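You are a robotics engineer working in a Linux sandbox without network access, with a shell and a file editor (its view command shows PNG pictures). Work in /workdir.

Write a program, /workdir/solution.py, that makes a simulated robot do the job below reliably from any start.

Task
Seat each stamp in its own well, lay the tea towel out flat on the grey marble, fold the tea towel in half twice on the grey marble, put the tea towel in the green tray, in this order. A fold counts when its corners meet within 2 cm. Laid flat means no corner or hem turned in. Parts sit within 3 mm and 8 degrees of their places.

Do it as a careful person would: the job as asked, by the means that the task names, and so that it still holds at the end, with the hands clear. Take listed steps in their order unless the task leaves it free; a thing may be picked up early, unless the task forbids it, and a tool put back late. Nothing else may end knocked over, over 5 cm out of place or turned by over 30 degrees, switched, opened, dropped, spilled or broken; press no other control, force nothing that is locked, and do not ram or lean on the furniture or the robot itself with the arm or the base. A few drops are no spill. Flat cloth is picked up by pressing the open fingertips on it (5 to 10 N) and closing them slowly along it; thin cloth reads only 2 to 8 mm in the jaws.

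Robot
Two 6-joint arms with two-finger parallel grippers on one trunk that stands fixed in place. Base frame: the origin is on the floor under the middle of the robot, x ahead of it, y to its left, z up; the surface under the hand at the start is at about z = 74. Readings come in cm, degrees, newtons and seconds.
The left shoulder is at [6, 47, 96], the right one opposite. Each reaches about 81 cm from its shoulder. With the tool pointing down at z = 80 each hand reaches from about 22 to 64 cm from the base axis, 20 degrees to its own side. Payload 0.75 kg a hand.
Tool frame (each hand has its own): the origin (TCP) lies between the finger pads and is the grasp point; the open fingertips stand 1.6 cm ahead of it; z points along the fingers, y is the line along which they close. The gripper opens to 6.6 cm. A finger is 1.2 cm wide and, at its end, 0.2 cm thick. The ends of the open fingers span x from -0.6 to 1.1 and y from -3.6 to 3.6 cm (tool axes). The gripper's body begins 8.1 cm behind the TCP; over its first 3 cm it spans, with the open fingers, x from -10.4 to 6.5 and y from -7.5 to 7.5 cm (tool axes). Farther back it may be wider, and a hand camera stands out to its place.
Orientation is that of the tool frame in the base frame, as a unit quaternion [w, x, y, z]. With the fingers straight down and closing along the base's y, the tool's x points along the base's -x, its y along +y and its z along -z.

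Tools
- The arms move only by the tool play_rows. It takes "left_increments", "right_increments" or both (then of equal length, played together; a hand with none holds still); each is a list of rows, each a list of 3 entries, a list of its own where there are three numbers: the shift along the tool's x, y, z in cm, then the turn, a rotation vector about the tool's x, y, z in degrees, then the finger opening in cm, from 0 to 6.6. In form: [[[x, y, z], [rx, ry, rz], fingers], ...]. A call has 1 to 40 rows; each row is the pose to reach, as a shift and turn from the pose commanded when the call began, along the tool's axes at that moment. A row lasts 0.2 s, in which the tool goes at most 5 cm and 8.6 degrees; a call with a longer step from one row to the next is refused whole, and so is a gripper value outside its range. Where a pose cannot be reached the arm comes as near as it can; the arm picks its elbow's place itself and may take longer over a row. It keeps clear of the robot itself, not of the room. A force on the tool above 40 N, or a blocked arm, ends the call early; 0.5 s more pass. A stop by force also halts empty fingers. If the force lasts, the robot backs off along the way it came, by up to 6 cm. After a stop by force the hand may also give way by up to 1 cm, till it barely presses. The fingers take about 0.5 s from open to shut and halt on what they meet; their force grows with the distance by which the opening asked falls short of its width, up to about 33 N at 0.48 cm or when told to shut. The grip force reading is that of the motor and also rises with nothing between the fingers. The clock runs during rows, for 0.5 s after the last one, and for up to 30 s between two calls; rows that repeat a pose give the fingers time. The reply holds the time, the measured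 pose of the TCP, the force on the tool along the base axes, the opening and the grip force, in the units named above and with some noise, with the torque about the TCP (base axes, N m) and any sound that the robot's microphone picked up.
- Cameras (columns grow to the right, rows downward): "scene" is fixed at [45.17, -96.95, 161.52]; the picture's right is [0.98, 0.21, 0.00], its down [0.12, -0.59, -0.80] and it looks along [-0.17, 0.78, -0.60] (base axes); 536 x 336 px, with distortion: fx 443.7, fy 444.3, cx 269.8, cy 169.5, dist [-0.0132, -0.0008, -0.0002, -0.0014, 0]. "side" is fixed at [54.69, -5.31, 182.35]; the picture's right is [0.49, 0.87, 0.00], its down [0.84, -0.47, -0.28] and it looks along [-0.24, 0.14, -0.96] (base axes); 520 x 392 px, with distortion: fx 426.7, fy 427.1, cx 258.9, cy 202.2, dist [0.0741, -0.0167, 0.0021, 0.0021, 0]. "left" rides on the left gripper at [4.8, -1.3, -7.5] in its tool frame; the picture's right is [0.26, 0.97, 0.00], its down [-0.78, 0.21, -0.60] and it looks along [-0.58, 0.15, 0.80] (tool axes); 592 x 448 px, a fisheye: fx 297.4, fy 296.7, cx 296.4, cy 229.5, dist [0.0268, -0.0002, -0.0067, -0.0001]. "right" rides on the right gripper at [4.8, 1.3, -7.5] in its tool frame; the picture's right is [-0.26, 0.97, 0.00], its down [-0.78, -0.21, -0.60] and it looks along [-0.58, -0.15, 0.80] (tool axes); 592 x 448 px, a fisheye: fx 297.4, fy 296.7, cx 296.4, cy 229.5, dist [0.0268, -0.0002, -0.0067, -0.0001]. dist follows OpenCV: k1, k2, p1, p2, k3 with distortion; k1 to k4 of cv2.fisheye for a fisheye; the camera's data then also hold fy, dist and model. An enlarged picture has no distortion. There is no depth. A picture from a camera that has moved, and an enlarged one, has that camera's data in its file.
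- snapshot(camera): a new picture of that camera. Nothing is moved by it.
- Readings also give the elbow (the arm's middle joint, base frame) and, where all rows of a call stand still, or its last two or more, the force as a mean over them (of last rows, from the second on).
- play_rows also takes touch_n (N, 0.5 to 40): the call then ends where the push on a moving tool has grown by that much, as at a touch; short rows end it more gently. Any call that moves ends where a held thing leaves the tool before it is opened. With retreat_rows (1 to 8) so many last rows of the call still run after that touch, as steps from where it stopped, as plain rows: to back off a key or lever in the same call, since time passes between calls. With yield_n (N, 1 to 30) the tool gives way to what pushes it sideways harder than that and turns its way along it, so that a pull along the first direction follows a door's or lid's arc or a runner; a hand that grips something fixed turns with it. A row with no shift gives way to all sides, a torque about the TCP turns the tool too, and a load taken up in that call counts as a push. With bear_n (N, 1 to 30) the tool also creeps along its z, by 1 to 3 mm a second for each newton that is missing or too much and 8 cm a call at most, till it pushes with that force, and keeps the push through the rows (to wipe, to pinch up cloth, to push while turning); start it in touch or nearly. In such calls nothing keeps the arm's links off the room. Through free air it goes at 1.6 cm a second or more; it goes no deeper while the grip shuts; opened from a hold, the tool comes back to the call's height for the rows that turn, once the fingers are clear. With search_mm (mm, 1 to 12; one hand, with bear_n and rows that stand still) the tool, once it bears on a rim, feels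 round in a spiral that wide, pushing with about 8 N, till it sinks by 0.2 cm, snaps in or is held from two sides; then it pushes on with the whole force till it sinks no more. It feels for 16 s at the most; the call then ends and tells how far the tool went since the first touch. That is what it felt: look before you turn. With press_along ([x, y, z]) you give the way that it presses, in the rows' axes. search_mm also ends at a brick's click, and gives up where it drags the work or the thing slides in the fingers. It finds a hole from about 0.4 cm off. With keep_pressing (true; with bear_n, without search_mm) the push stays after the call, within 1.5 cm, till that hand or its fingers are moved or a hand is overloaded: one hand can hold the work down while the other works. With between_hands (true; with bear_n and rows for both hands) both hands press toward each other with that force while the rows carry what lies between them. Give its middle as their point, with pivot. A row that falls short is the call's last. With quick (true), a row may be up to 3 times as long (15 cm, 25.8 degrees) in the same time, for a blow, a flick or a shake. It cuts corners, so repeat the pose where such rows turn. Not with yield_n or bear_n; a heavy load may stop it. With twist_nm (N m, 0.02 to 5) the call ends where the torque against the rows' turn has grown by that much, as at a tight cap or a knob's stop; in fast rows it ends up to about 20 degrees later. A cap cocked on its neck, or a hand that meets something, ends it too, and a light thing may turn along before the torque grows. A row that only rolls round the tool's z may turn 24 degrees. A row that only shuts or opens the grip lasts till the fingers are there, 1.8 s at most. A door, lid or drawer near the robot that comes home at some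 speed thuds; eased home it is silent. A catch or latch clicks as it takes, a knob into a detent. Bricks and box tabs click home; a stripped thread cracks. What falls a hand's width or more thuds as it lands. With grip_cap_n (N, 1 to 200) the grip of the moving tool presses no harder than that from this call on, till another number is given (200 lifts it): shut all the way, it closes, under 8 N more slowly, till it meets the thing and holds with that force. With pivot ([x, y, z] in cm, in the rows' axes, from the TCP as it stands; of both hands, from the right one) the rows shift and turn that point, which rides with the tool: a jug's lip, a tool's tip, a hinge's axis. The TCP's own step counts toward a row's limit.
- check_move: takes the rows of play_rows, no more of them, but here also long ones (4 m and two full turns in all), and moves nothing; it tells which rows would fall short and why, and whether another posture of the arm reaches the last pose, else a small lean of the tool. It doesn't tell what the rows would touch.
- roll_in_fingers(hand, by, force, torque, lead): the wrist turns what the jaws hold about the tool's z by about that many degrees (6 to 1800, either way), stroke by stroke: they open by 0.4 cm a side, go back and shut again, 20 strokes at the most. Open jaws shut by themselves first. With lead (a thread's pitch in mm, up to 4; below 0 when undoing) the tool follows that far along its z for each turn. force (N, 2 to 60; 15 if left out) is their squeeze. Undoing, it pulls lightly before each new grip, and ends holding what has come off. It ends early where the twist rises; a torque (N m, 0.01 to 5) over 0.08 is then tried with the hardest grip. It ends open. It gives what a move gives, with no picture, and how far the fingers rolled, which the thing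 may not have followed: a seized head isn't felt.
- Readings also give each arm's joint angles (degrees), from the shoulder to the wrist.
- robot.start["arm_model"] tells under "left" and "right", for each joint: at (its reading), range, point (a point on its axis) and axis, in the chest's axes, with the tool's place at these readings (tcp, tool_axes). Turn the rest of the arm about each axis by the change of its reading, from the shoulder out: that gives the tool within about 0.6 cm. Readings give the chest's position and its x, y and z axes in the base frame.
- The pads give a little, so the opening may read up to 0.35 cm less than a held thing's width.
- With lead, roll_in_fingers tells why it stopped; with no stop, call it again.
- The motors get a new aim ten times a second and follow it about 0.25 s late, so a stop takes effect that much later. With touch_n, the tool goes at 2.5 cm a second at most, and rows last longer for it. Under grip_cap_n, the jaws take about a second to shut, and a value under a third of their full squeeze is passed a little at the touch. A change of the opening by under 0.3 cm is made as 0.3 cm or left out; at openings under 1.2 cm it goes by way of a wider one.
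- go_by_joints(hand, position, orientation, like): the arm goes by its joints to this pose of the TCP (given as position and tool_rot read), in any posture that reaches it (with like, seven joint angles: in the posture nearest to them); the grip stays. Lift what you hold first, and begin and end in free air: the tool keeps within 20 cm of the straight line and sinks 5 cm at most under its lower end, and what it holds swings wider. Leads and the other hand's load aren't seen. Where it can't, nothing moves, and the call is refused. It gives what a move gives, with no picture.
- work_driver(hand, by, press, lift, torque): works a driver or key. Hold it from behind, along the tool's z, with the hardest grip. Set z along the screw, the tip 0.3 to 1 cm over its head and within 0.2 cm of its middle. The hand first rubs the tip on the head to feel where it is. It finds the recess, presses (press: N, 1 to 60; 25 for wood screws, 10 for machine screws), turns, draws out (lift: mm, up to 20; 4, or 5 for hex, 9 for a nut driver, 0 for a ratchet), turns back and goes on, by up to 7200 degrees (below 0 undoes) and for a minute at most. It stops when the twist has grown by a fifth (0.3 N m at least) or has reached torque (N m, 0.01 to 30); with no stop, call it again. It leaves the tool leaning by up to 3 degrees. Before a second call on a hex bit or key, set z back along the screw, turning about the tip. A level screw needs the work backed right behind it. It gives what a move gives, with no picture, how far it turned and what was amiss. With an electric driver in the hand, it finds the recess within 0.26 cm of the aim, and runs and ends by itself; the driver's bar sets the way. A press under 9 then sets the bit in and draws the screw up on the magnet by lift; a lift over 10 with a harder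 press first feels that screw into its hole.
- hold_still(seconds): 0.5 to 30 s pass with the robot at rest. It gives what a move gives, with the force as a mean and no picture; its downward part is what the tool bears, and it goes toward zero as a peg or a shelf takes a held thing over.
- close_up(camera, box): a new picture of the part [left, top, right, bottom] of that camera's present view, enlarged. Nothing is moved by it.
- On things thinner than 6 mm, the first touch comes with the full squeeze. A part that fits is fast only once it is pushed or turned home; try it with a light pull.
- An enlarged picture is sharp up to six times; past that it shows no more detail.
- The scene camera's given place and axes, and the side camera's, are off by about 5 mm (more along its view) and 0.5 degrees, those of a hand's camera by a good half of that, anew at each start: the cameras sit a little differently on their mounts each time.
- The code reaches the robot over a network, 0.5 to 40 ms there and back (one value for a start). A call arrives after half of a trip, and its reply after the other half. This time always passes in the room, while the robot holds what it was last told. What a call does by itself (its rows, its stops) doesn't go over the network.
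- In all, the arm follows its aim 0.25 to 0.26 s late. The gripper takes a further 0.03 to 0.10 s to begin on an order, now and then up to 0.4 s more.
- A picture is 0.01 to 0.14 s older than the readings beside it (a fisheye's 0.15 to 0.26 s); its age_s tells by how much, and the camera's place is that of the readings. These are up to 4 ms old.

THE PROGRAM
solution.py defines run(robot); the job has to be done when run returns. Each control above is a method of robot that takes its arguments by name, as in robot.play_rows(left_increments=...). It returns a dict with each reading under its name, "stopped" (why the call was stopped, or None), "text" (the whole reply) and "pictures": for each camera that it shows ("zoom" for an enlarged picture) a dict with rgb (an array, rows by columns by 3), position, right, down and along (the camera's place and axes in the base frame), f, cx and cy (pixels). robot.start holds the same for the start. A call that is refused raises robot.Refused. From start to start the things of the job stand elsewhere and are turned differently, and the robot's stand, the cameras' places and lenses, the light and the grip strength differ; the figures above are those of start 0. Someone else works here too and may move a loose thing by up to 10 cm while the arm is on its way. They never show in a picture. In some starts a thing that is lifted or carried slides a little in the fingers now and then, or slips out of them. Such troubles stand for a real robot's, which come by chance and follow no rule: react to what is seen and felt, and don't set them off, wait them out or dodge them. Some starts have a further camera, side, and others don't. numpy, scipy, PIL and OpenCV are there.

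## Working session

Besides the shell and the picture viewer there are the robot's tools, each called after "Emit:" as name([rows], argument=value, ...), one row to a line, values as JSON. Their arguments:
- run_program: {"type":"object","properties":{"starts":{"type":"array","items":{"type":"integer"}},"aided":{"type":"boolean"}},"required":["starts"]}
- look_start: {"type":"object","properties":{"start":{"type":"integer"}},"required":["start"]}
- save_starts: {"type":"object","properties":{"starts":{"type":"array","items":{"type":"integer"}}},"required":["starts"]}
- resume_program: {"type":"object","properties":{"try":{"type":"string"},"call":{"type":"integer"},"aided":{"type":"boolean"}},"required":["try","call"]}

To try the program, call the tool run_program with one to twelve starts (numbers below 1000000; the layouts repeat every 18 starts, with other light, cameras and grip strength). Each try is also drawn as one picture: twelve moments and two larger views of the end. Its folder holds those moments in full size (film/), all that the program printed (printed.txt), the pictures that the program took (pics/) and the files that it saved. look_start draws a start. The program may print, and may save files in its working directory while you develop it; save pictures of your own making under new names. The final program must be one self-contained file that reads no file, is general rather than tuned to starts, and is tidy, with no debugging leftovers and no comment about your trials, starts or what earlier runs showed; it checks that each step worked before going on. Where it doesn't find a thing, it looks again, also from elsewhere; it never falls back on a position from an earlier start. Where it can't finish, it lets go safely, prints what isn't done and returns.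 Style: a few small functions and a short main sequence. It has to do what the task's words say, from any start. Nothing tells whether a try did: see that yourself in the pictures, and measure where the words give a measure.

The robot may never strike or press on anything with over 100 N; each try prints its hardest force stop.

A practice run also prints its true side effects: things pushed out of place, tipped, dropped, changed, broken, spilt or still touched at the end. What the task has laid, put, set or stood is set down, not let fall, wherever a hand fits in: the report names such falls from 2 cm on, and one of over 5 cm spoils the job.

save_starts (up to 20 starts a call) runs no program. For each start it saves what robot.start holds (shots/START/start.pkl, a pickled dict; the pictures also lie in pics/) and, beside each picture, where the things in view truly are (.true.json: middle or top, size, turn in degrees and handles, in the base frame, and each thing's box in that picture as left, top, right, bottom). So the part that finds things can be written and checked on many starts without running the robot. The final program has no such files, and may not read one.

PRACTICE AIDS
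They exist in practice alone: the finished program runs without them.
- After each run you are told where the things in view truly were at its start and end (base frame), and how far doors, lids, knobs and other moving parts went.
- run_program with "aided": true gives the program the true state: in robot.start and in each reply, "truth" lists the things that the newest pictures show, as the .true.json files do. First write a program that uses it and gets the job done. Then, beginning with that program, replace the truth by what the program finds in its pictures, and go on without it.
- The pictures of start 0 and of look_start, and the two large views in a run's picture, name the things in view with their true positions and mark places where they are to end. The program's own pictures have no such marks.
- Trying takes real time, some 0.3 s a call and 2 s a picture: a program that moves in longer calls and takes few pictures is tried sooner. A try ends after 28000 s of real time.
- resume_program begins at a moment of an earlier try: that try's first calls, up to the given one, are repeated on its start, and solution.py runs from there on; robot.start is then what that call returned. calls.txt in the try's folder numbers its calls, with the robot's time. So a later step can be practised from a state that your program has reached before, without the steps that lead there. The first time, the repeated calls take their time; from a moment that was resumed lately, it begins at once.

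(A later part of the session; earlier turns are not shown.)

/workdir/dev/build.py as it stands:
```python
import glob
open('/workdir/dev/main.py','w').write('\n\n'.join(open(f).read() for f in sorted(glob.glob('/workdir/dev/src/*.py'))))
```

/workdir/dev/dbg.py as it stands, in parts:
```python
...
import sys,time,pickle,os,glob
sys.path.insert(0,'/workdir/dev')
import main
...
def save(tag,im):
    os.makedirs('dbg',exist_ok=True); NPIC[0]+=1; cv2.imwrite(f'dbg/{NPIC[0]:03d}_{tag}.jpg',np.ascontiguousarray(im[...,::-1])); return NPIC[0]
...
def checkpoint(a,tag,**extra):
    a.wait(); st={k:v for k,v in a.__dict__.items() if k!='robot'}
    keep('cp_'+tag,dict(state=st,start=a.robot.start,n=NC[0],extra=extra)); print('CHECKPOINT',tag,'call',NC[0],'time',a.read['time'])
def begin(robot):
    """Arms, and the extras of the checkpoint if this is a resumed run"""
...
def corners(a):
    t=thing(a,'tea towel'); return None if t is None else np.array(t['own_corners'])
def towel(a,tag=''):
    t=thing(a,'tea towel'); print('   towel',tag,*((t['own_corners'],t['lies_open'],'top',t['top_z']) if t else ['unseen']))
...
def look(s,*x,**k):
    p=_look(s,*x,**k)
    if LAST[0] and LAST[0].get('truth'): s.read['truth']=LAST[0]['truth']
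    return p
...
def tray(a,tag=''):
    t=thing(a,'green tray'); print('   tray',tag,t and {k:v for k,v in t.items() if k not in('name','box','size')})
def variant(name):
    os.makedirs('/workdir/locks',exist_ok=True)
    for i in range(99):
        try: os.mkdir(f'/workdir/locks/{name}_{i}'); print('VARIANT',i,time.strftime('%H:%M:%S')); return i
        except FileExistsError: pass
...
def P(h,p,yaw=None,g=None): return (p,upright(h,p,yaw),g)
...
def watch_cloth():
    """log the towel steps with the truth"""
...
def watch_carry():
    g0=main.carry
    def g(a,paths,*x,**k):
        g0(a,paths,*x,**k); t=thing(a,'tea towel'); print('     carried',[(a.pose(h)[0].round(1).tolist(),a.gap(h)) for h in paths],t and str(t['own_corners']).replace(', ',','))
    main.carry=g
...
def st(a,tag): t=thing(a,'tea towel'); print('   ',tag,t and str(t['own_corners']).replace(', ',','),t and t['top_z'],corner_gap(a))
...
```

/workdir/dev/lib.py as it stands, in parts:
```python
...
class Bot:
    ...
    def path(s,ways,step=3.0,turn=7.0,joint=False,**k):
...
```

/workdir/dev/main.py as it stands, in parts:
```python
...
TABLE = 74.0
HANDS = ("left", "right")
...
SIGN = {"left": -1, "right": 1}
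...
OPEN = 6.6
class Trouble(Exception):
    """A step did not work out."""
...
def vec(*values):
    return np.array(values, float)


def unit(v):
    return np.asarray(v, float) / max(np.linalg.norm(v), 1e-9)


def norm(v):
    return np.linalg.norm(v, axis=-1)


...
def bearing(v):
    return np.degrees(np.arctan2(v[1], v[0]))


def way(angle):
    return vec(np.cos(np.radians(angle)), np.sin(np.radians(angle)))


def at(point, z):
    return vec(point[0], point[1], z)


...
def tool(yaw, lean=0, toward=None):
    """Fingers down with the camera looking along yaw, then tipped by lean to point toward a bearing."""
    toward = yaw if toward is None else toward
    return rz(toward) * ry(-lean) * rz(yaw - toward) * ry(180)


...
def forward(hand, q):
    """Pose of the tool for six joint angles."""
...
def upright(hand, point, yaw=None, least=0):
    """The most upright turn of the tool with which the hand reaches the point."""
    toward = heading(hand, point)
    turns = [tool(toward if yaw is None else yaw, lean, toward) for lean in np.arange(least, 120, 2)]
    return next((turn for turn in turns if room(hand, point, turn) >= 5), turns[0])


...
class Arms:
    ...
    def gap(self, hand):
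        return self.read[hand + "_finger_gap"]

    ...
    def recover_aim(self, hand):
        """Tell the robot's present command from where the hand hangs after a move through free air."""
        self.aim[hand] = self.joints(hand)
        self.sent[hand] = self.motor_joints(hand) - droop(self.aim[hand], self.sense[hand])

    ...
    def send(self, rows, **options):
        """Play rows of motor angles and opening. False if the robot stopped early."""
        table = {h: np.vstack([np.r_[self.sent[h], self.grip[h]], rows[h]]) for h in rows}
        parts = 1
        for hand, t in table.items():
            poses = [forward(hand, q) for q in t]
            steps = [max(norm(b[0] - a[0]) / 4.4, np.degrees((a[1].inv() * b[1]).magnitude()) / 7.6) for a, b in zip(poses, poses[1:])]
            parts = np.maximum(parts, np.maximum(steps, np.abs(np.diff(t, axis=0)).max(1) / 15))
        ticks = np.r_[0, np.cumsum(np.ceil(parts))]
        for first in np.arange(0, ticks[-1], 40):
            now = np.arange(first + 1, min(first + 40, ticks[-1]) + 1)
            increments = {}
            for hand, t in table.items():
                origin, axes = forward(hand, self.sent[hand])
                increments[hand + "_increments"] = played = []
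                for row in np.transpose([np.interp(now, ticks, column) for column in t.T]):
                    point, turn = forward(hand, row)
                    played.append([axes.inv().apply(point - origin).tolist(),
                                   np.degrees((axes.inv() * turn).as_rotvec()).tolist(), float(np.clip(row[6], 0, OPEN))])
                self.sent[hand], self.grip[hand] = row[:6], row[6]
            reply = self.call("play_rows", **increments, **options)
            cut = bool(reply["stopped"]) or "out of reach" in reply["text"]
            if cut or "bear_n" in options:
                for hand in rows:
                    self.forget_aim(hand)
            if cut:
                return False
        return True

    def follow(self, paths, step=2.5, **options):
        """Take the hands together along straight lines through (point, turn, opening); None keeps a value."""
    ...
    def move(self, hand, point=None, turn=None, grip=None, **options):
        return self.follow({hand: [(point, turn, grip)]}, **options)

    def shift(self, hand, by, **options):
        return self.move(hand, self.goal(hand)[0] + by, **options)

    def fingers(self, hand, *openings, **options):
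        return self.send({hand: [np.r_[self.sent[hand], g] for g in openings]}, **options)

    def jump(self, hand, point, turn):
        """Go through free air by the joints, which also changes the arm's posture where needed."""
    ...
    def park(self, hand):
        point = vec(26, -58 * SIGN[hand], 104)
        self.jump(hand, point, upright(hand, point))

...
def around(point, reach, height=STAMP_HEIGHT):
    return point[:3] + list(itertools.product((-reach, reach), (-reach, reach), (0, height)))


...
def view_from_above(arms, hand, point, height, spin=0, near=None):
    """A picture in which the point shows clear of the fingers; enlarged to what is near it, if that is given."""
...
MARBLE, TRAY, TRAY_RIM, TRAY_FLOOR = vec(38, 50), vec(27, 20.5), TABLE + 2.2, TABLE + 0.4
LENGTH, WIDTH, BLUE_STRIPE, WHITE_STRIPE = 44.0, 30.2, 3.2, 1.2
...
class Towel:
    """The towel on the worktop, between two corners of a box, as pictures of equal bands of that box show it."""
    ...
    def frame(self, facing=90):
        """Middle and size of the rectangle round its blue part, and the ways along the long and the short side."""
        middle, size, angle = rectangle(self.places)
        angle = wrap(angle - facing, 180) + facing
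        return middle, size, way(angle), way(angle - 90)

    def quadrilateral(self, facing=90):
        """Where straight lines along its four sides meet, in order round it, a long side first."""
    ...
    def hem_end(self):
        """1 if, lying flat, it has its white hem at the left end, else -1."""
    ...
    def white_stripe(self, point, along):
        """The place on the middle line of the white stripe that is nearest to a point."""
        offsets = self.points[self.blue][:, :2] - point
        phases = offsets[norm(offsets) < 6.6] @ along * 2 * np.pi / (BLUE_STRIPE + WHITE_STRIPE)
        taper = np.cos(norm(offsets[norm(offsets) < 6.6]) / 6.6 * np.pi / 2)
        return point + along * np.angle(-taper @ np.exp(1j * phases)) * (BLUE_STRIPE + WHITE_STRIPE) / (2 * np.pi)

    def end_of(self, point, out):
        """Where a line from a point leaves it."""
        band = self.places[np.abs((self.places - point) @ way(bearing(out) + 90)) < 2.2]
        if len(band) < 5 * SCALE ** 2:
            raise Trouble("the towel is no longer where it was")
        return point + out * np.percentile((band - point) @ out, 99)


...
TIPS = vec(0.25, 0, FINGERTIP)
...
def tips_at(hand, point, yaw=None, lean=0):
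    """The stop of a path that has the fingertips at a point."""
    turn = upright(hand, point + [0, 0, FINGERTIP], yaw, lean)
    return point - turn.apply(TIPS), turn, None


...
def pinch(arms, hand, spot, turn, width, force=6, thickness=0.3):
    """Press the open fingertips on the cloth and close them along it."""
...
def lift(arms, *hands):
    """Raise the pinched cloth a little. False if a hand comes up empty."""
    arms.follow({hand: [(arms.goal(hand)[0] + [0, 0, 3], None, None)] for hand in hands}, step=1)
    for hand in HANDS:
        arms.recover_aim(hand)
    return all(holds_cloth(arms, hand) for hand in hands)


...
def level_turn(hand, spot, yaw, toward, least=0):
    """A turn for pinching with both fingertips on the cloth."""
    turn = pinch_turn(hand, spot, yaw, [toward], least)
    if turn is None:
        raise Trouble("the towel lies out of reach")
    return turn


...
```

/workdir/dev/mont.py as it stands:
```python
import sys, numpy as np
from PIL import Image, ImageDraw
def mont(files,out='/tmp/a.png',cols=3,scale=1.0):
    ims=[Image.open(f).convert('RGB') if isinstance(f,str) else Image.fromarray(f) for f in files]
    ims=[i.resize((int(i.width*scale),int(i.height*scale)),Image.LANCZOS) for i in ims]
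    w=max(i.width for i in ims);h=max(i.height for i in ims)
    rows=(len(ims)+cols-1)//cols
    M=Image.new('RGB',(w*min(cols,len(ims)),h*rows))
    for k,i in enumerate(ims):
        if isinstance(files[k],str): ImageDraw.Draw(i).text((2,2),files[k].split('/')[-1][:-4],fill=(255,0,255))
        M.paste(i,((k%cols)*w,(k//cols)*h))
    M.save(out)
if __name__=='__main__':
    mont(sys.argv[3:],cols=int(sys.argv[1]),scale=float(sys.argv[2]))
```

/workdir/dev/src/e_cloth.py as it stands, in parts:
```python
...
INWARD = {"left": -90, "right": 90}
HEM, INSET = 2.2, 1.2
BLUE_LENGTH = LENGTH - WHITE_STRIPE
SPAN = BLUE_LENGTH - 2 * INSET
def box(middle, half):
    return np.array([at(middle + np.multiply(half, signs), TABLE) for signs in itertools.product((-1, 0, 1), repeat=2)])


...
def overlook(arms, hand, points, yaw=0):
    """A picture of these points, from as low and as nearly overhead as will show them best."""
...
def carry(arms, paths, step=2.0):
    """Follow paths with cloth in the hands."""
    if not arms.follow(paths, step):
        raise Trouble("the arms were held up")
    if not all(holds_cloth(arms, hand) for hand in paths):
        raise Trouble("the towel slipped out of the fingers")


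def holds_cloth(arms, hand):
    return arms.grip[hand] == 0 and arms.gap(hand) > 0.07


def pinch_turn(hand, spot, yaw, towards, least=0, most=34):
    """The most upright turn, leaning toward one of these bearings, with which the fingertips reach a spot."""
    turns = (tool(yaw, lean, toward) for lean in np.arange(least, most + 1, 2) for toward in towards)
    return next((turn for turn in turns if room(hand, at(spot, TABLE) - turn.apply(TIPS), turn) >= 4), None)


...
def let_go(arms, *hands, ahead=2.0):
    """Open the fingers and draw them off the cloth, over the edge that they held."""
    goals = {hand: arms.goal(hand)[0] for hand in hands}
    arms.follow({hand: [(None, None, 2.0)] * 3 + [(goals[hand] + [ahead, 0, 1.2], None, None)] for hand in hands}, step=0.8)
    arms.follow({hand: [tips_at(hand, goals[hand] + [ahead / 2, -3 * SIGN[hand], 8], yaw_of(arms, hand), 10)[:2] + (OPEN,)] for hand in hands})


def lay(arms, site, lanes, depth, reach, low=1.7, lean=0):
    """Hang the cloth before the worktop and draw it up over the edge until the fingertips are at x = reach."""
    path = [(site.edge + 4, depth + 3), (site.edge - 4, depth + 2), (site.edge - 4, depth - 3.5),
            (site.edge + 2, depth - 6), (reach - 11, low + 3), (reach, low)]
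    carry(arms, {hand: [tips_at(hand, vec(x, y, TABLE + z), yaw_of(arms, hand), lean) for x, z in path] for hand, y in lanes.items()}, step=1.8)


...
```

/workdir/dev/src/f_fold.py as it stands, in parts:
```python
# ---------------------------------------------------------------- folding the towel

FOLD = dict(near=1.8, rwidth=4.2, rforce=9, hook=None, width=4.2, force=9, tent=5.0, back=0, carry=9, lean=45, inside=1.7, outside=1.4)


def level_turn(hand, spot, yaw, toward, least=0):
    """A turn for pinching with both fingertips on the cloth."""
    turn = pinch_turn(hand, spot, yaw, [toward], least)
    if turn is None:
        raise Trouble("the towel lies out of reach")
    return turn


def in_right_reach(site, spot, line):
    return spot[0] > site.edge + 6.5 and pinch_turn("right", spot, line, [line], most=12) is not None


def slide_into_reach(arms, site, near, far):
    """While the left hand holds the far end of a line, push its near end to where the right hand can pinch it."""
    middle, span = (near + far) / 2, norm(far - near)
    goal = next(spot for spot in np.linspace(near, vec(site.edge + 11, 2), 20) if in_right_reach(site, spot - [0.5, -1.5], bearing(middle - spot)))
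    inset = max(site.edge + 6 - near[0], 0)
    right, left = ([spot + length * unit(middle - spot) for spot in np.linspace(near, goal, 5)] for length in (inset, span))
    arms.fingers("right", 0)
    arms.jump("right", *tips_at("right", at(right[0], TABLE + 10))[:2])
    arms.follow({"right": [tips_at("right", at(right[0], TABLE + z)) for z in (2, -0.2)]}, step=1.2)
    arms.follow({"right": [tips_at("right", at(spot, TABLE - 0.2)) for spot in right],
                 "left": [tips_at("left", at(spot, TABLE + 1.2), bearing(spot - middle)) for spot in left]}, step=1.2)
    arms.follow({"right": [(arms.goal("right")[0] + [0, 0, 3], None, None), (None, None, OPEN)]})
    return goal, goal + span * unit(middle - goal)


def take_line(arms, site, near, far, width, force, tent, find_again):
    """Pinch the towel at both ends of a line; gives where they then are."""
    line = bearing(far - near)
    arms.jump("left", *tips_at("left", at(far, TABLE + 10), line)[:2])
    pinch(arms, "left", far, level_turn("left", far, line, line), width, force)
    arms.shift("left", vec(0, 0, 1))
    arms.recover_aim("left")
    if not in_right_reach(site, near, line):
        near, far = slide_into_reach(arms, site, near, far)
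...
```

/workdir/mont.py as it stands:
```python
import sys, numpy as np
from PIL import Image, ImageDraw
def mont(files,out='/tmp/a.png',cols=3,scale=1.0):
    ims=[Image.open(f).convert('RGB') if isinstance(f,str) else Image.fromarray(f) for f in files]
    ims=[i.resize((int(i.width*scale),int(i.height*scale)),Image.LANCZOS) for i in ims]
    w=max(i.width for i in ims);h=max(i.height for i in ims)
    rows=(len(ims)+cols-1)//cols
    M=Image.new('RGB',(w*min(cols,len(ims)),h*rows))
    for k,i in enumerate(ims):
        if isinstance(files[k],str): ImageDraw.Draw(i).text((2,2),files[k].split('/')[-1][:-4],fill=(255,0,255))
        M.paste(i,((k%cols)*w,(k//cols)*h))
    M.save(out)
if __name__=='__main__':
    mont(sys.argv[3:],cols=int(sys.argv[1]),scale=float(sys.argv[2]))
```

View /tmp/a.png

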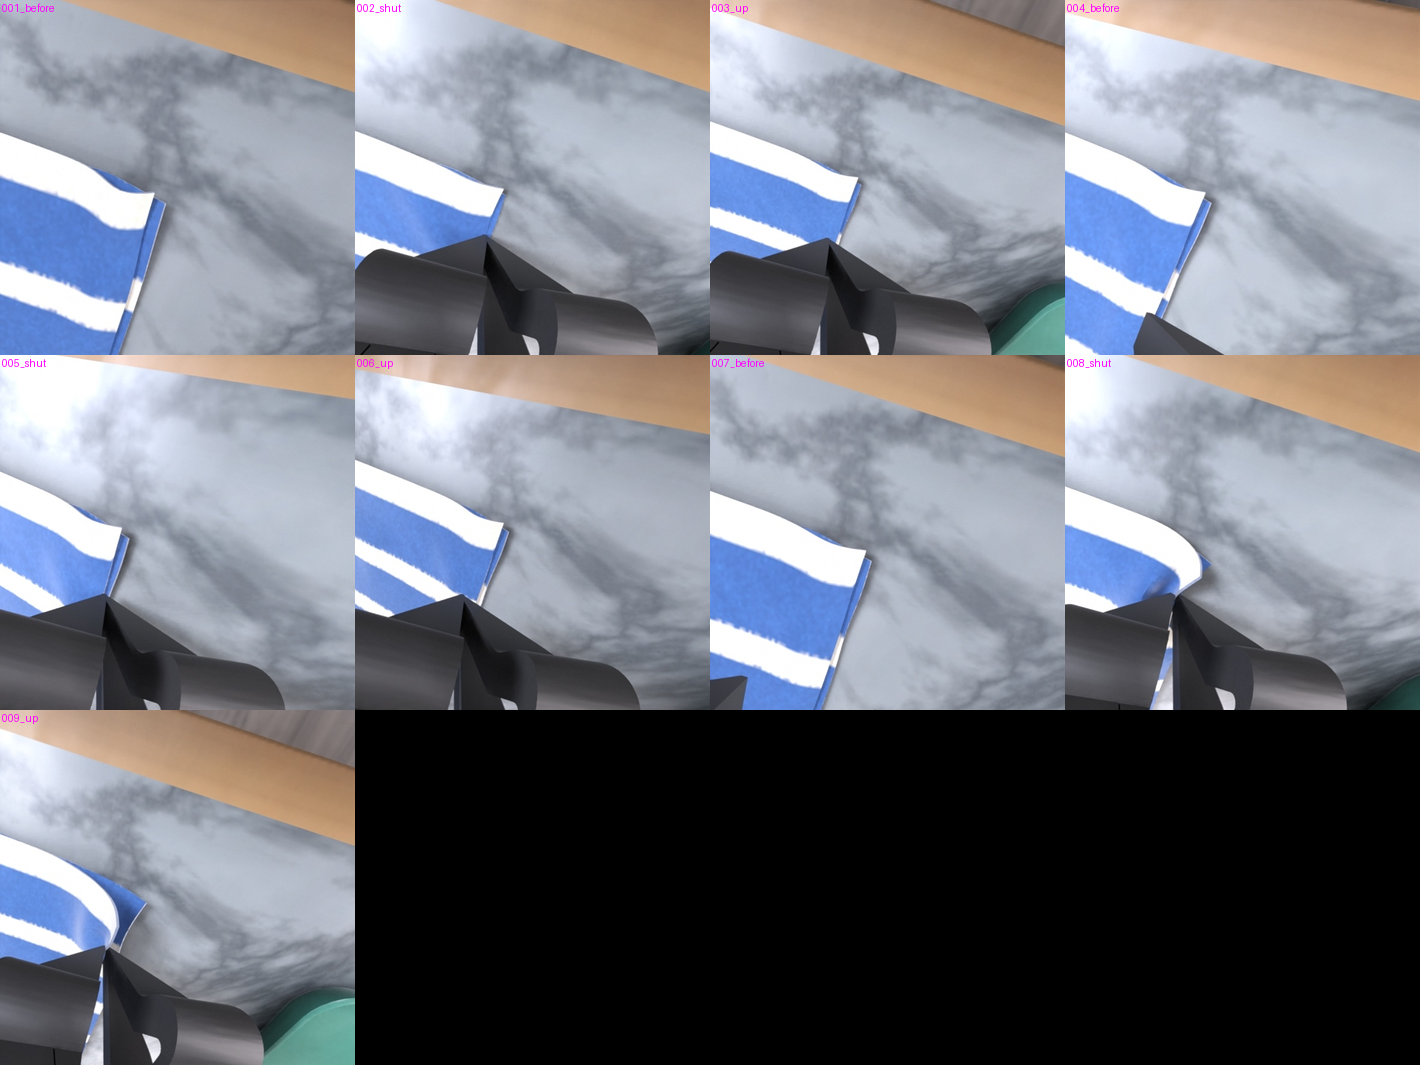

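```bash
cd /workdir
cat > solution.py <<'EOF'
import sys,re; sys.path.insert(0,'/workdir/dev')
from dbg import *
def keepout(a,h,yaw,lean,y):
    o,R0=forward(h,a.sent[h]); out=[]
    for z in (80,83,86,89):
        rows=[]
        for x in (30,12):
            p=vec(x,y,z); R=upright(h,p,yaw,lean)
            rows.append([R0.inv().apply(p-o).tolist(),np.degrees((R0.inv()*R).as_rotvec()).tolist(),3.0])
        try:
            t=a.robot.check_move(**{h+'_increments':rows})['text']; m=re.findall(r'row 2[^\n]*?by ([\d.]+) cm',t); out.append(round(12+float(m[0]),1) if m else 12)
            if (h,z,y,yaw)==('left',80,12,90): print(t[:400])
        except a.robot.Refused as e: out.append(str(e)[:30])
    print('keepout',h,yaw,lean,y,out)
def run(robot):
    a,cp=begin(robot); site=cp['site']; seen=cp['seen']; v=variant('r064'); h='right'
    watch_cloth()
    try:
        a.jump('left',*tips_at('left',vec(34,30,95),0)[:2]); a.jump('right',*tips_at('right',vec(30,-40,95),90)[:2])
        for y in (12,20,30,40): keepout(a,'left',90,12,y)
        for y in (20,36): keepout(a,'left',-90,0,y)
        a.park('left')
        for y in (-15,-5,5): keepout(a,'right',90,12,y)
        p,q,r,s=seen.quadrilateral(); far,near=sorted([(p+q)/2,(r+s)/2],key=lambda s:-s[0]); f=unit(far-near); line=bearing(f)
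        far=far-1.4*f; near=near+1.0*f; L=norm(far-near); tent=8
        a.jump('left',*tips_at('left',at(far,84),line)[:2]); main.pinch(a,'left',far,level_turn('left',far,line,line),4.2,9); a.shift('left',vec(0,0,1)); a.recover_aim('left')
        a.shift('left',at(-0.4*f,tent-1),step=1); near=near+(L-np.sqrt(L*L-tent*tent)-0.4)*f
        a.jump(h,*tips_at(h,at(near-3*f,82),line,12)[:2]); R=level_turn(h,near,line,line,8); P=lambda z:at(near,74+z)-R.apply(TIPS)
        c0=corners(a)
        def ys(tag): c=corners(a); print(tag,'gap',a.gap(h),'top in',(c[0,1]-c0[0,1]).round(1),(c0[3,1]-c[3,1]).round(1),'bottom in',(c[1,1]-c0[1,1]).round(1),(c0[2,1]-c[2,1]).round(1),'lag %.1f'%(c[0,1]-c0[0,1]+c0[3,1]-c[3,1]-(c[1,1]-c0[1,1]+c0[2,1]-c[2,1])),'z',c[:,2])
        def pic(tag): save(tag,a.look(h,around(at(near,75),3.6,3))['rgb'])
        main.pinch(a,h,near,R,6.4,7,0.6); ys('wide shut'); main.lift(a,h); ys('wide up'); pic('wideup')
        for z in (2.0,1.4,0.8):
            a.move(h,P(1.0),step=1); a.fingers(h,2,4,5,5); a.move(h,P(z+1.5),step=1); ys('open'); pic('open')
            a.move(h,P(z),step=0.8); a.fingers(h,3.5,2,1,0,0); ys(f'z{z} shut'); a.move(h,P(z+3),step=1); ys(f'z{z} up'); pic(f'up{z}')
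    except (Trouble,robot.Refused) as e:
        print('FAILED',repr(e))
    except Exception:
        import traceback; print(traceback.format_exc())
EOF
```

```text
(no output)
```

Emit:
resume_program(try="054_start5", call=178, aided=true)

```text
start 5: the program ran to its end; ended at 390 s after 88 calls; force stops 0; side effects: tea towel is still touched; picture: runs/064_start5/film.png
truly, at the start (base frame, cm): round biscuit stamp middle [28.0, -28.7, 77.2], turned -90.0 degrees; square biscuit stamp middle [37.0, -12.3, 77.2], turned -32.0 degrees; six-sided biscuit stamp middle [28.0, -21.5, 77.2], turned -75.0 degrees; oval biscuit stamp middle [34.5, -21.5, 77.2], turned -40.0 degrees; three-sided biscuit stamp middle [35.0, -29.0, 77.2], turned -125.0 degrees; diamond biscuit stamp middle [28.3, -11.5, 77.2], turned 63.0 degrees; oblong biscuit stamp middle [40.7, -21.5, 77.2], turned -80.0 degrees; tea towel middle [40.1, 14.5, 75.9], its own corners [[42.6, 0.1, 74.1], [46.3, 14.8, 74.1], [33.3, 25.6, 74.1], [31.4, 11.6, 74.2]], 23% lying open; grey marble top [41.0, 15.0, 74.0], turned -90.0 degrees; towel tray top [40.1, 47.7, 74.4], turned -83.0 degrees; drying board middle [40.5, -21.5, 74.5], turned -90.0 degrees; stamp holder middle [50.8, -21.5, 75.8], turned -90.0 degrees; skinning box front clip middle [37.0, -35.1, 74.6], turned to 0.0 degrees (shut 0.0, open 90.0); green tray middle [40.1, 47.7, 75.1], turned -83.0 degrees; skinning box lid middle [37.0, -42.5, 75.7], turned -180.0 degrees; skinning box right clip middle [26.7, -42.5, 74.6], turned to 0.0 degrees (shut 0.0, open 90.0)
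truly, at the end (base frame, cm): round biscuit stamp middle [28.0, -28.7, 77.2], turned -90.0 degrees; square biscuit stamp middle [37.0, -12.3, 77.2], turned -32.0 degrees; six-sided biscuit stamp middle [28.0, -21.5, 77.2], turned -75.0 degrees; oval biscuit stamp middle [34.5, -21.5, 77.2], turned -40.0 degrees; three-sided biscuit stamp middle [35.0, -29.0, 77.2], turned -125.0 degrees; diamond biscuit stamp middle [28.3, -11.5, 77.2], turned 63.0 degrees; oblong biscuit stamp middle [40.7, -21.5, 77.2], turned -80.0 degrees; tea towel middle [38.4, 6.2, 76.8], its own corners [[28.6, -3.3, 74.1], [28.8, -2.7, 74.1], [27.8, 15.4, 74.6], [27.3, 13.8, 74.4]], 29% lying open; grey marble top [41.0, 15.0, 74.0], turned -90.0 degrees; towel tray top [40.1, 47.7, 74.4], turned -83.0 degrees; stamp holder middle [50.8, -21.5, 75.8], turned -90.0 degrees; drying board middle [40.5, -21.5, 74.5], turned -90.0 degrees; green tray middle [40.1, 47.7, 75.1], turned -83.0 degrees; skinning box front clip middle [37.0, -35.1, 74.6], turned to 0.0 degrees (shut 0.0, open 90.0)
truly, parts that move: skinning box front clip turns from 0 (shut) to 90 (open) degrees: 0 at the start, 0 to 0 on the way, 0 at the end; skinning box right clip turns from 0 (shut) to 90 (open) degrees: 0 at the start, 0 to 0 on the way, 0 at the end; skinning box back clip turns from 0 (shut) to 90 (open) degrees: 0 at the start, 0 to 0 on the way, 0 at the end; skinning box left clip turns from 0 (shut) to 90 (open) degrees: 0 at the start, 0 to 0 on the way, 0 at the end
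```

```bash
cd /workdir; d=$(ls -d runs/* | tail -1); echo $d; cut -c1-330 $d/log.txt | grep -v carried; python3 dev/mont.py 4 0.55 $d/dbg/*.jpg
```

```text
runs/064_start5
resumed /workdir/runs/054_start5/cp_half.pkl
VARIANT 0 07:02:13
left hand would fall short: row 2 (row 2: the arm would meet the robot's body; short by 11.9 cm and 4.0 degrees; no clear posture reaches the last pose from here)
keepout left 90 12 12 [23.9, 22.4, 12, 12]
keepout left 90 12 20 [24.1, 22.5, 12, 12]
keepout left 90 12 30 [24.2, 22.5, 13.0, 12]
keepout left 90 12 40 [26.9, 26.1, 22.4, 19.9]
keepout left -90 0 20 [23.5, 22.1, 12, 12]
keepout left -90 0 36 [23.5, 22.1, 16.1, 13.2]
keepout right 90 12 -15 [24.2, 22.6, 12, 12]
keepout right 90 12 -5 [23.9, 22.5, 12, 12]
keepout right 90 12 5 [24.0, 22.4, 12, 12]
[329s/58] pinch left spot [46.2  7.3] miss [ 0.3 -0.5  0.1] lean 1 w 4.2 gap 0.35 nearest c3 24.3
[347s/207] pinch right spot [29.2  7.6] miss [0.  0.3 0.4] lean 8 w 6.4 gap 0.38 nearest c3 11.4
wide shut gap 0.38 top in 3.5 2.5 bottom in 3.3 2.3 lag 0.4 z [74.1 74.1 74.6 74.6]
[348s/219] lift right True [0.38] [[27.7,-3.5,74.1],[28.0,-3.2,74.1],[29.8,19.7,74.7],[29.2,18.9,74.6]] 0.34 top 83.3
wide up gap 0.38 top in 4.1 2.8 bottom in 3.9 2.5 lag 0.5 z [74.1 74.1 74.7 74.6]
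open gap 4.97 top in 4.2 2.7 bottom in 4.0 2.5 lag 0.4 z [74.1 74.1 74.6 74.6]
z2.0 shut gap 0.32 top in 4.1 2.6 bottom in 3.9 2.1 lag 0.7 z [74.1 74.1 74.8 74.3]
z2.0 up gap 0.32 top in 4.1 3.8 bottom in 4.0 3.2 lag 0.7 z [74.1 74.1 74.8 74.3]
open gap 5.02 top in 4.2 2.6 bottom in 4.1 2.0 lag 0.7 z [74.1 74.1 74.8 74.4]
z1.4 shut gap 0.62 top in 4.7 3.2 bottom in 4.6 2.6 lag 0.7 z [74.1 74.1 74.9 74.3]
z1.4 up gap 0.38 top in 5.1 4.9 bottom in 5.1 4.1 lag 0.8 z [74.1 74.1 74.7 74.3]
open gap 5.0 top in 4.7 4.2 bottom in 4.6 3.6 lag 0.7 z [74.1 74.1 74.8 74.5]
z0.8 shut gap 0.38 top in 3.5 6.6 bottom in 3.5 5.8 lag 0.8 z [74.1 74.1 74.9 74.4]
z0.8 up gap 0.38 top in 4.3 7.9 bottom in 4.4 6.8 lag 1.0 z [74.1 74.1 74.7 74.4]
```

```bash
cd /workdir
cp -r dev/src dev/src_064
python3 - <<'EOF'
import re
p='/workdir/dev/src/e_cloth.py'; s=open(p).read()
s=s.replace("""    path = [(site.edge + 4, depth + 3), (site.edge - 4, depth + 2), (site.edge - 4, depth - 3.5),
            (site.edge + 2, depth - 6), (reach - 11, low + 3), (reach, low)]""",
"""    path = [(site.edge + 4, depth + 3), (site.edge - 4, depth + 2), (site.edge - 4, max(depth - 3.5, OVER_BODY)),
            (site.edge + 3, max(depth - 6, OVER_BODY)), (reach - 10, low + 3), (reach, low)]""")
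s=s.replace("HEM, INSET = 2.2, 1.2\n","HEM, INSET, OVER_BODY = 2.2, 1.2, 11\n")
open(p,'w').write(s)
open('/workdir/dev/src/f_fold.py','w').write('''# ---------------------------------------------------------------- folding the towel

def level_turn(hand, spot, yaw, least=0):
    """A turn for pinching a ridge along yaw, with both fingertips on the cloth."""
    turn = pinch_turn(hand, spot, yaw, [yaw], least)
    if turn is None:
        raise Trouble("the towel lies out of reach")
    return turn


def in_right_reach(site, spot, line, most=12):
    return spot[0] > site.edge + 6.5 and pinch_turn("right", spot, line, [line], most=most) is not None


def slide_into_reach(arms, site, near, far):
    """While the left hand holds the far end of a line, push its near end to where the right hand can pinch it."""
    middle, span = (near + far) / 2, norm(far - near)
    goal = next(spot for spot in np.linspace(near, vec(site.edge + 11, 2), 20) if in_right_reach(site, spot - [0.5, -1.5], bearing(middle - spot)))
    inset = max(site.edge + 6 - near[0], 0)
    right, left = ([spot + length * unit(middle - spot) for spot in np.linspace(near, goal, 5)] for length in (inset, span))
    arms.fingers("right", 0)
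    arms.jump("right", *tips_at("right", at(right[0], TABLE + 10))[:2])
    arms.follow({"right": [tips_at("right", at(right[0], TABLE + z)) for z in (2, -0.2)]}, step=1.2)
    arms.follow({"right": [tips_at("right", at(spot, TABLE - 0.2)) for spot in right],
                 "left": [tips_at("left", at(spot, TABLE + 1.2), bearing(spot - middle)) for spot in left]}, step=1.2)
    arms.follow({"right": [(arms.goal("right")[0] + [0, 0, 3], None, None), (None, None, OPEN)]})
    return goal, goal + span * unit(middle - goal)


def take_far_end(arms, near, far, width):
    """Pinch the towel with the left hand at the far end of a line."""
    line = bearing(far - near)
    arms.jump("left", *tips_at("left", at(far, TABLE + 10), line)[:2])
    pinch(arms, "left", far, level_turn("left", far, line), width, 7)
    arms.shift("left", vec(0, 0, 1))
    arms.recover_aim("left")


def take_near_end(arms, near, far, width):
    """Pinch the towel with the right hand at the near end of a line."""
    line = bearing(far - near)
    pinch(arms, "right", near, level_turn("right", near, line, 8), width, 7, 0.6)
    if not lift(arms, "right") or not holds_cloth(arms, "left"):
        raise Trouble("the towel's ends were not both caught")


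def hang_and_lay(arms, site, near, far, depth, reach, margin):
    """Lift the towel by the line between the hands, turn that along the worktop's edge and lay it down double."""
    line, middle, half = bearing(far - near), (near + far) / 2, norm(far - near) / 2
    end = vec(site.edge + 10, site.low + half + margin)
    stages = [(middle + share * (end - middle), line + share * (90 - line), TABLE + z, share * 12)
              for share, z in ((0, 6), (0, depth + 3), (0.5, depth + 4), (1, depth + 4))]
    carry(arms, {hand: [tips_at(hand, at(spot - SIGN[hand] * half * way(turn), z), turn, max(tilt, 8 * (hand == "right")))
                        for spot, turn, z, tilt in stages] for hand in HANDS})
    lay(arms, site, {hand: end[1] - SIGN[hand] * half for hand in HANDS}, depth, reach, 1.4, 12)
    let_go(arms, *HANDS)


def fold_across(arms, site, towel):
    """Bring the short edges of the flat towel together."""
    middle, _, along, across = towel.frame()
    hem = towel.hem_end()

    def on_middle(seen, spot, forward, end):
        side = way(bearing(forward) + 90)
        spot = seen.white_stripe(spot - hem * WHITE_STRIPE / 2 * side, side) + hem * WHITE_STRIPE / 2 * side
        return seen.end_of(spot, end * forward) - end * 2.2 * forward
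    near, far = (on_middle(towel, middle + hem * WHITE_STRIPE / 2 * along + end * 12 * across, across, end) for end in (-1, 1))
    take_far_end(arms, near, far, 3.4)
    if not in_right_reach(site, near, bearing(far - near)):
        near, far = slide_into_reach(arms, site, near, far)
    near = on_middle(Towel([view_from_above(arms, "right", near, 88, 0, box(near, 8))], near - 10, near + 10), near, unit(far - near), -1)
    take_near_end(arms, near, far, 3.4)
    hang_and_lay(arms, site, near, far, LENGTH / 2 - 1.2, site.edge + 26.5, 3.6)
    return see_folded(arms, site, vec(site.edge + 17, site.low + 16), (LENGTH / 2 - WHITE_STRIPE, WIDTH))


def fold_along(arms, site, half):
    """Fold the doubled towel once more, square to its first fold."""
    a, b, c, d = half.quadrilateral()
    far, near = sorted([(a + b) / 2, (c + d) / 2], key=lambda spot: -spot[0])
    near, far = near + 1.4 * unit(far - near), far - 1.6 * unit(far - near)
    take_far_end(arms, near, far, 6.4)
    arms.jump("right", *tips_at("right", at(near - 3 * unit(far - near), TABLE + 8), bearing(far - near), 12)[:2])
    take_near_end(arms, near, far, 6.4)
    hang_and_lay(arms, site, near, far, WIDTH / 2 - 2.5, site.edge + 18, 8)
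    return see_folded(arms, site, vec(site.edge + 13, site.low + 17), (WIDTH / 2, LENGTH / 2))


def see_folded(arms, site, near, size):
    arms.park("right")
    picture = overlook(arms, "left", box(near, np.divide(size, 2) + 2))
    return Towel([picture], np.maximum(near - 20, [0, site.low - 1]), near + 20, TABLE + 0.3)


def put_in_tray(arms, site, packet):
    """Draw the folded towel by the middle of its last fold over the marble and the rim into the tray."""
    middle, _, _, across = packet.frame()
    spot, line = packet.end_of(middle, across) - across, bearing(across)
    pinch(arms, "left", spot, level_turn("left", spot, line), 3.6, 10, 0.8)
    if not lift(arms, "left"):
        raise Trouble("the folded towel was not caught")
    ahead = site.tray_turn + 90
    path = [(spot + [3, 2], 3, 10), (spot + [6, 8], 3, 40), (spot + [3, 16], 3, 70),
            (site.tray - 17 * way(ahead), 9, ahead - 5), (site.tray - 7 * way(ahead), 9, ahead), (site.tray, 6, ahead)]
    carry(arms, {"left": [tips_at("left", at(place, TABLE + z), yaw) for place, z, yaw in path]}, 1.5)
    turn = tool(ahead, 40, ahead - 180)
    carry(arms, {"left": [(at(site.tray + 6 * way(ahead), TRAY_RIM) - turn.apply(TIPS), turn, None)]}, 1.2)
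    arms.follow({"left": [(None, None, 2.0)] * 3 + [(arms.goal("left")[0] - turn.apply([0, 0, 6]), None, None)]}, step=1)
    return Towel([overlook(arms, "left", box(site.tray, TRAY / 2 + 1), -90)], site.tray - 18, site.tray + 18, TRAY_FLOOR + 0.3)
''')
EOF
python3 dev/build.py
cat > solution.py <<'EOF'
import sys,re; sys.path.insert(0,'/workdir/dev')
from dbg import *
def run(robot):
    a,cp=begin(robot); site=cp['site']; seen=cp['seen']; v=variant('r065')
    watch_cloth(); watch_carry()
    try:
        st(a,'start')
        if cp['tag']=='half':
            seen=main.fold_along(a,site,seen); checkpoint(a,'packet',site=site,seen=seen)
        main.put_in_tray(a,site,seen); st(a,'end'); tray(a)
    except (Trouble,robot.Refused) as e:
        print('FAILED',repr(e))
    except Exception:
        import traceback; print(traceback.format_exc())
EOF
```

```text
(no output)
```

Emit:
resume_program(try="054_start5", call=178, aided=true)

```text
start 5: the program ran to its end; ended at 379 s after 33 calls; force stops 0; side effects: none; picture: runs/065_start5/film.png
truly, at the start (base frame, cm): round biscuit stamp middle [28.0, -28.7, 77.2], turned -90.0 degrees; square biscuit stamp middle [37.0, -12.3, 77.2], turned -32.0 degrees; six-sided biscuit stamp middle [28.0, -21.5, 77.2], turned -75.0 degrees; oval biscuit stamp middle [34.5, -21.5, 77.2], turned -40.0 degrees; three-sided biscuit stamp middle [35.0, -29.0, 77.2], turned -125.0 degrees; diamond biscuit stamp middle [28.3, -11.5, 77.2], turned 63.0 degrees; oblong biscuit stamp middle [40.7, -21.5, 77.2], turned -80.0 degrees; tea towel middle [40.1, 14.5, 75.9], its own corners [[42.6, 0.1, 74.1], [46.3, 14.8, 74.1], [33.3, 25.6, 74.1], [31.4, 11.6, 74.2]], 23% lying open; grey marble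 top [41.0, 15.0, 74.0], turned -90.0 degrees; towel tray top [40.1, 47.7, 74.4], turned -83.0 degrees; drying board middle [40.5, -21.5, 74.5], turned -90.0 degrees; stamp holder middle [50.8, -21.5, 75.8], turned -90.0 degrees; skinning box front clip middle [37.0, -35.1, 74.6], turned to 0.0 degrees (shut 0.0, open 90.0); green tray middle [40.1, 47.7, 75.1], turned -83.0 degrees; skinning box lid middle [37.0, -42.5, 75.7], turned -180.0 degrees; skinning box right clip middle [26.7, -42.5, 74.6], turned to 0.0 degrees (shut 0.0, open 90.0)
truly, at the end (base frame, cm): round biscuit stamp middle [28.0, -28.7, 77.2], turned -90.0 degrees; square biscuit stamp middle [37.0, -12.3, 77.2], turned -32.0 degrees; six-sided biscuit stamp middle [28.0, -21.5, 77.2], turned -75.0 degrees; oval biscuit stamp middle [34.5, -21.5, 77.2], turned -40.0 degrees; three-sided biscuit stamp middle [35.0, -29.0, 77.2], turned -125.0 degrees; diamond biscuit stamp middle [28.3, -11.5, 77.2], turned 63.0 degrees; oblong biscuit stamp middle [40.7, -21.5, 77.2], turned -80.0 degrees; tea towel middle [33.3, 6.0, 74.3], its own corners [[25.6, -4.3, 74.1], [25.4, -3.8, 74.3], [25.2, -4.4, 75.1], [26.3, -4.7, 74.7]], 26% lying open; grey marble top [41.0, 15.0, 74.0], turned -90.0 degrees; towel tray top [40.1, 47.7, 74.4], turned -83.0 degrees; drying board middle [40.5, -21.5, 74.5], turned -90.0 degrees; grid middle [30.5, -64.0, 76.4], turned -90.0 degrees; stamp holder middle [50.8, -21.5, 75.8], turned -90.0 degrees; skinning box back clip middle [37.0, -49.8, 74.6], turned to 0.0 degrees (shut 0.0, open 90.0); skinning box right clip middle [26.7, -42.5, 74.6], turned to 0.0 degrees (shut 0.0, open 90.0); skinning box middle [46.0, -64.0, 77.5], turned -90.0 degrees
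truly, parts that move: skinning box front clip turns from 0 (shut) to 90 (open) degrees: 0 at the start, 0 to 0 on the way, 0 at the end; skinning box right clip turns from 0 (shut) to 90 (open) degrees: 0 at the start, 0 to 0 on the way, 0 at the end; skinning box back clip turns from 0 (shut) to 90 (open) degrees: 0 at the start, 0 to 0 on the way, 0 at the end; skinning box left clip turns from 0 (shut) to 90 (open) degrees: 0 at the start, 0 to 0 on the way, 0 at the end
```

```bash
cd /workdir; d=$(ls -d runs/* | tail -1); echo $d; cut -c1-250 $d/log.txt; python3 dev/mont.py 2 2 $d/dbg/*.jpg
```

```text
runs/065_start5
resumed /workdir/runs/054_start5/cp_half.pkl
VARIANT 0 07:13:43
    start [[25.5,-8.3,74.1],[25.7,-7.9,74.1],[26.5,23.4,74.6],[26.3,22.9,74.8]] 75.3 MAX 31.7 01/23 0.4 0.6 03/12 31.2 31.3
[322s/41] pinch left spot [46.   7.3] miss [0.4 0.  0.1] lean 1 w 6.4 gap 0.43 nearest c3 23.6
[342s/137] pinch right spot [28.2  7.6] miss [-0.   0.4  0.4] lean 8 w 6.4 gap 0.46 nearest c3 11.4
[344s/145] lift right True [0.46] [[25.9,-4.6,74.1],[26.2,-4.2,74.1],[26.8,20.0,74.9],[26.1,18.8,74.3]] 0.41 top 79.7
     carried [([29.1, 16.7, 91.7], 0.41), ([29.3, -1.6, 92.3], 0.43)] [[30.0,-4.0,78.2],[29.4,-3.5,77.7],[28.6,-4.1,77.9],[29.2,-4.4,79.4]]
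     carried [([36.8, 16.9, 76.7], 0.43), ([37.2, -1.5, 77.2], 0.46)] [[26.1,-4.3,74.1],[25.8,-3.8,74.3],[25.6,-4.4,74.9],[26.8,-4.9,74.6]]
[354s/197] lay [[26.1,-4.3,74.1],[25.8,-3.8,74.3],[25.6,-4.4,74.9],[26.8,-4.9,74.6]] 0.21 top 78.1
[358s/209] let_go left right [[26.0,-4.3,74.1],[25.7,-3.8,74.3],[25.5,-4.4,74.9],[26.7,-4.8,74.7]] 0.26 top 75.7
[364s/218] see_folded sides [20.49 15.98 20.69 15.63] misfit 1.16 [[26.0,-4.3,74.1],[25.7,-3.8,74.3],[25.5,-4.4,74.9],[26.7,-4.8,74.7]] 0.26 top 75.7 MAX 1.5 01/23 0.6 1.3 03/12 1.0 0.9
CHECKPOINT packet call 204 time 365.3
[378s/245] pinch left spot [39.5  7.8] miss [ 0.5 -0.1  0.3] lean 1 w 3.6 gap 0.0 nearest c3 18.4
[379s/249] lift left False [0.0] [[25.6,-4.3,74.1],[25.4,-3.8,74.3],[25.2,-4.4,75.1],[26.3,-4.7,74.7]] 0.26 top 76.0
FAILED Trouble('the folded towel was not caught')
```

View /tmp/a.png

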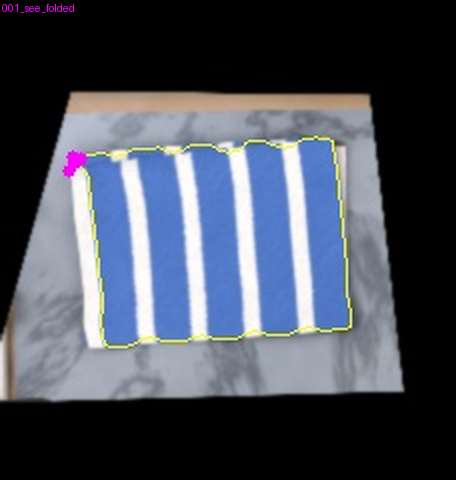

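View /workdir/runs/065_start5/film.png

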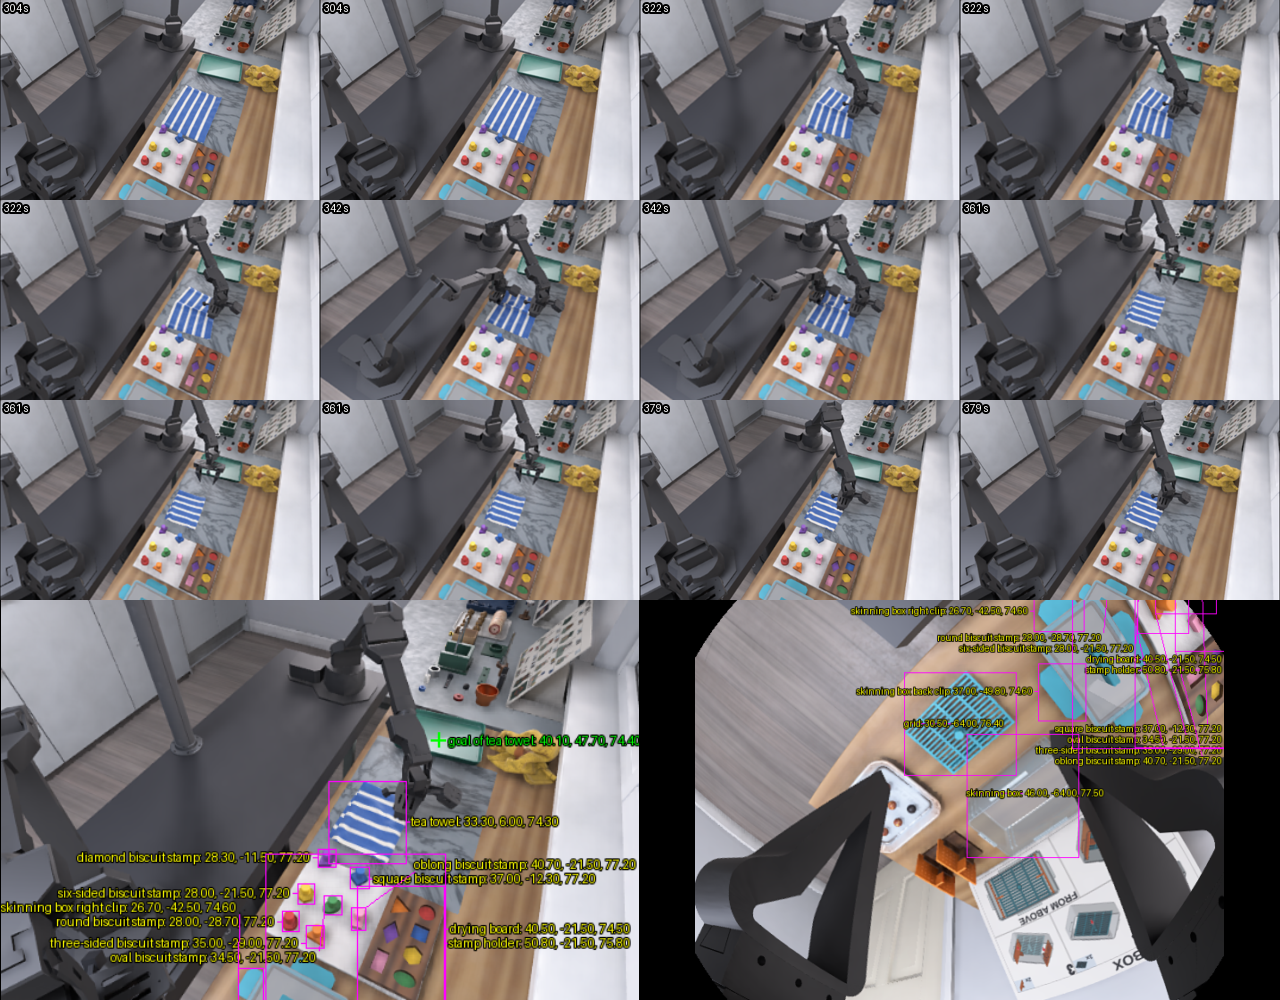

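```bash
cd /workdir
python3 - <<'EOF'
p='/workdir/dev/src/f_fold.py'; s=open(p).read()
a=s.index("    spot, line = packet.end_of(middle, across) - across"); b=s.index("    return Towel([overlook(arms, \"left\", box(site.tray")
s=s[:a]+'''    crest, line = packet.end_of(middle, across), bearing(across)
    for inside in (2.2, 3.0, 3.8):
        pinch(arms, "left", crest - (inside - 1.6) / 2 * across, tool(line - 90, 10, line + 180), inside + 1.6, 6, 0.8)
        if lift(arms, "left"):
            break
    else:
        raise Trouble("the folded towel was not caught")
    ahead = site.tray_turn + 90
    path = [(crest + [2, 2], 3, 10), (crest + [5, 8], 3, 40), (crest + [2, 16], 3, 70),
            (site.tray - 17 * way(ahead), 9, ahead - 5), (site.tray - 7 * way(ahead), 9, ahead), (site.tray, 6, ahead)]
    carry(arms, {"left": [tips_at("left", at(place, TABLE + z), yaw - 90) for place, z, yaw in path]}, 1.5)
    turn = tool(ahead - 90, 40, ahead - 180)
    carry(arms, {"left": [(at(site.tray + 5.5 * way(ahead), TRAY_RIM - 0.5) - turn.apply(TIPS), turn, None)]}, 1.2)
    arms.follow({"left": [(None, None, 1.6)] * 3 + [(arms.goal("left")[0] - turn.apply([0, 0, 6]), None, None)]}, step=1)
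'''+s[b:]
open(p,'w').write(s)
EOF
python3 dev/build.py; sed -i "s/r065/r066/" solution.py
```

```text
(no output)
```

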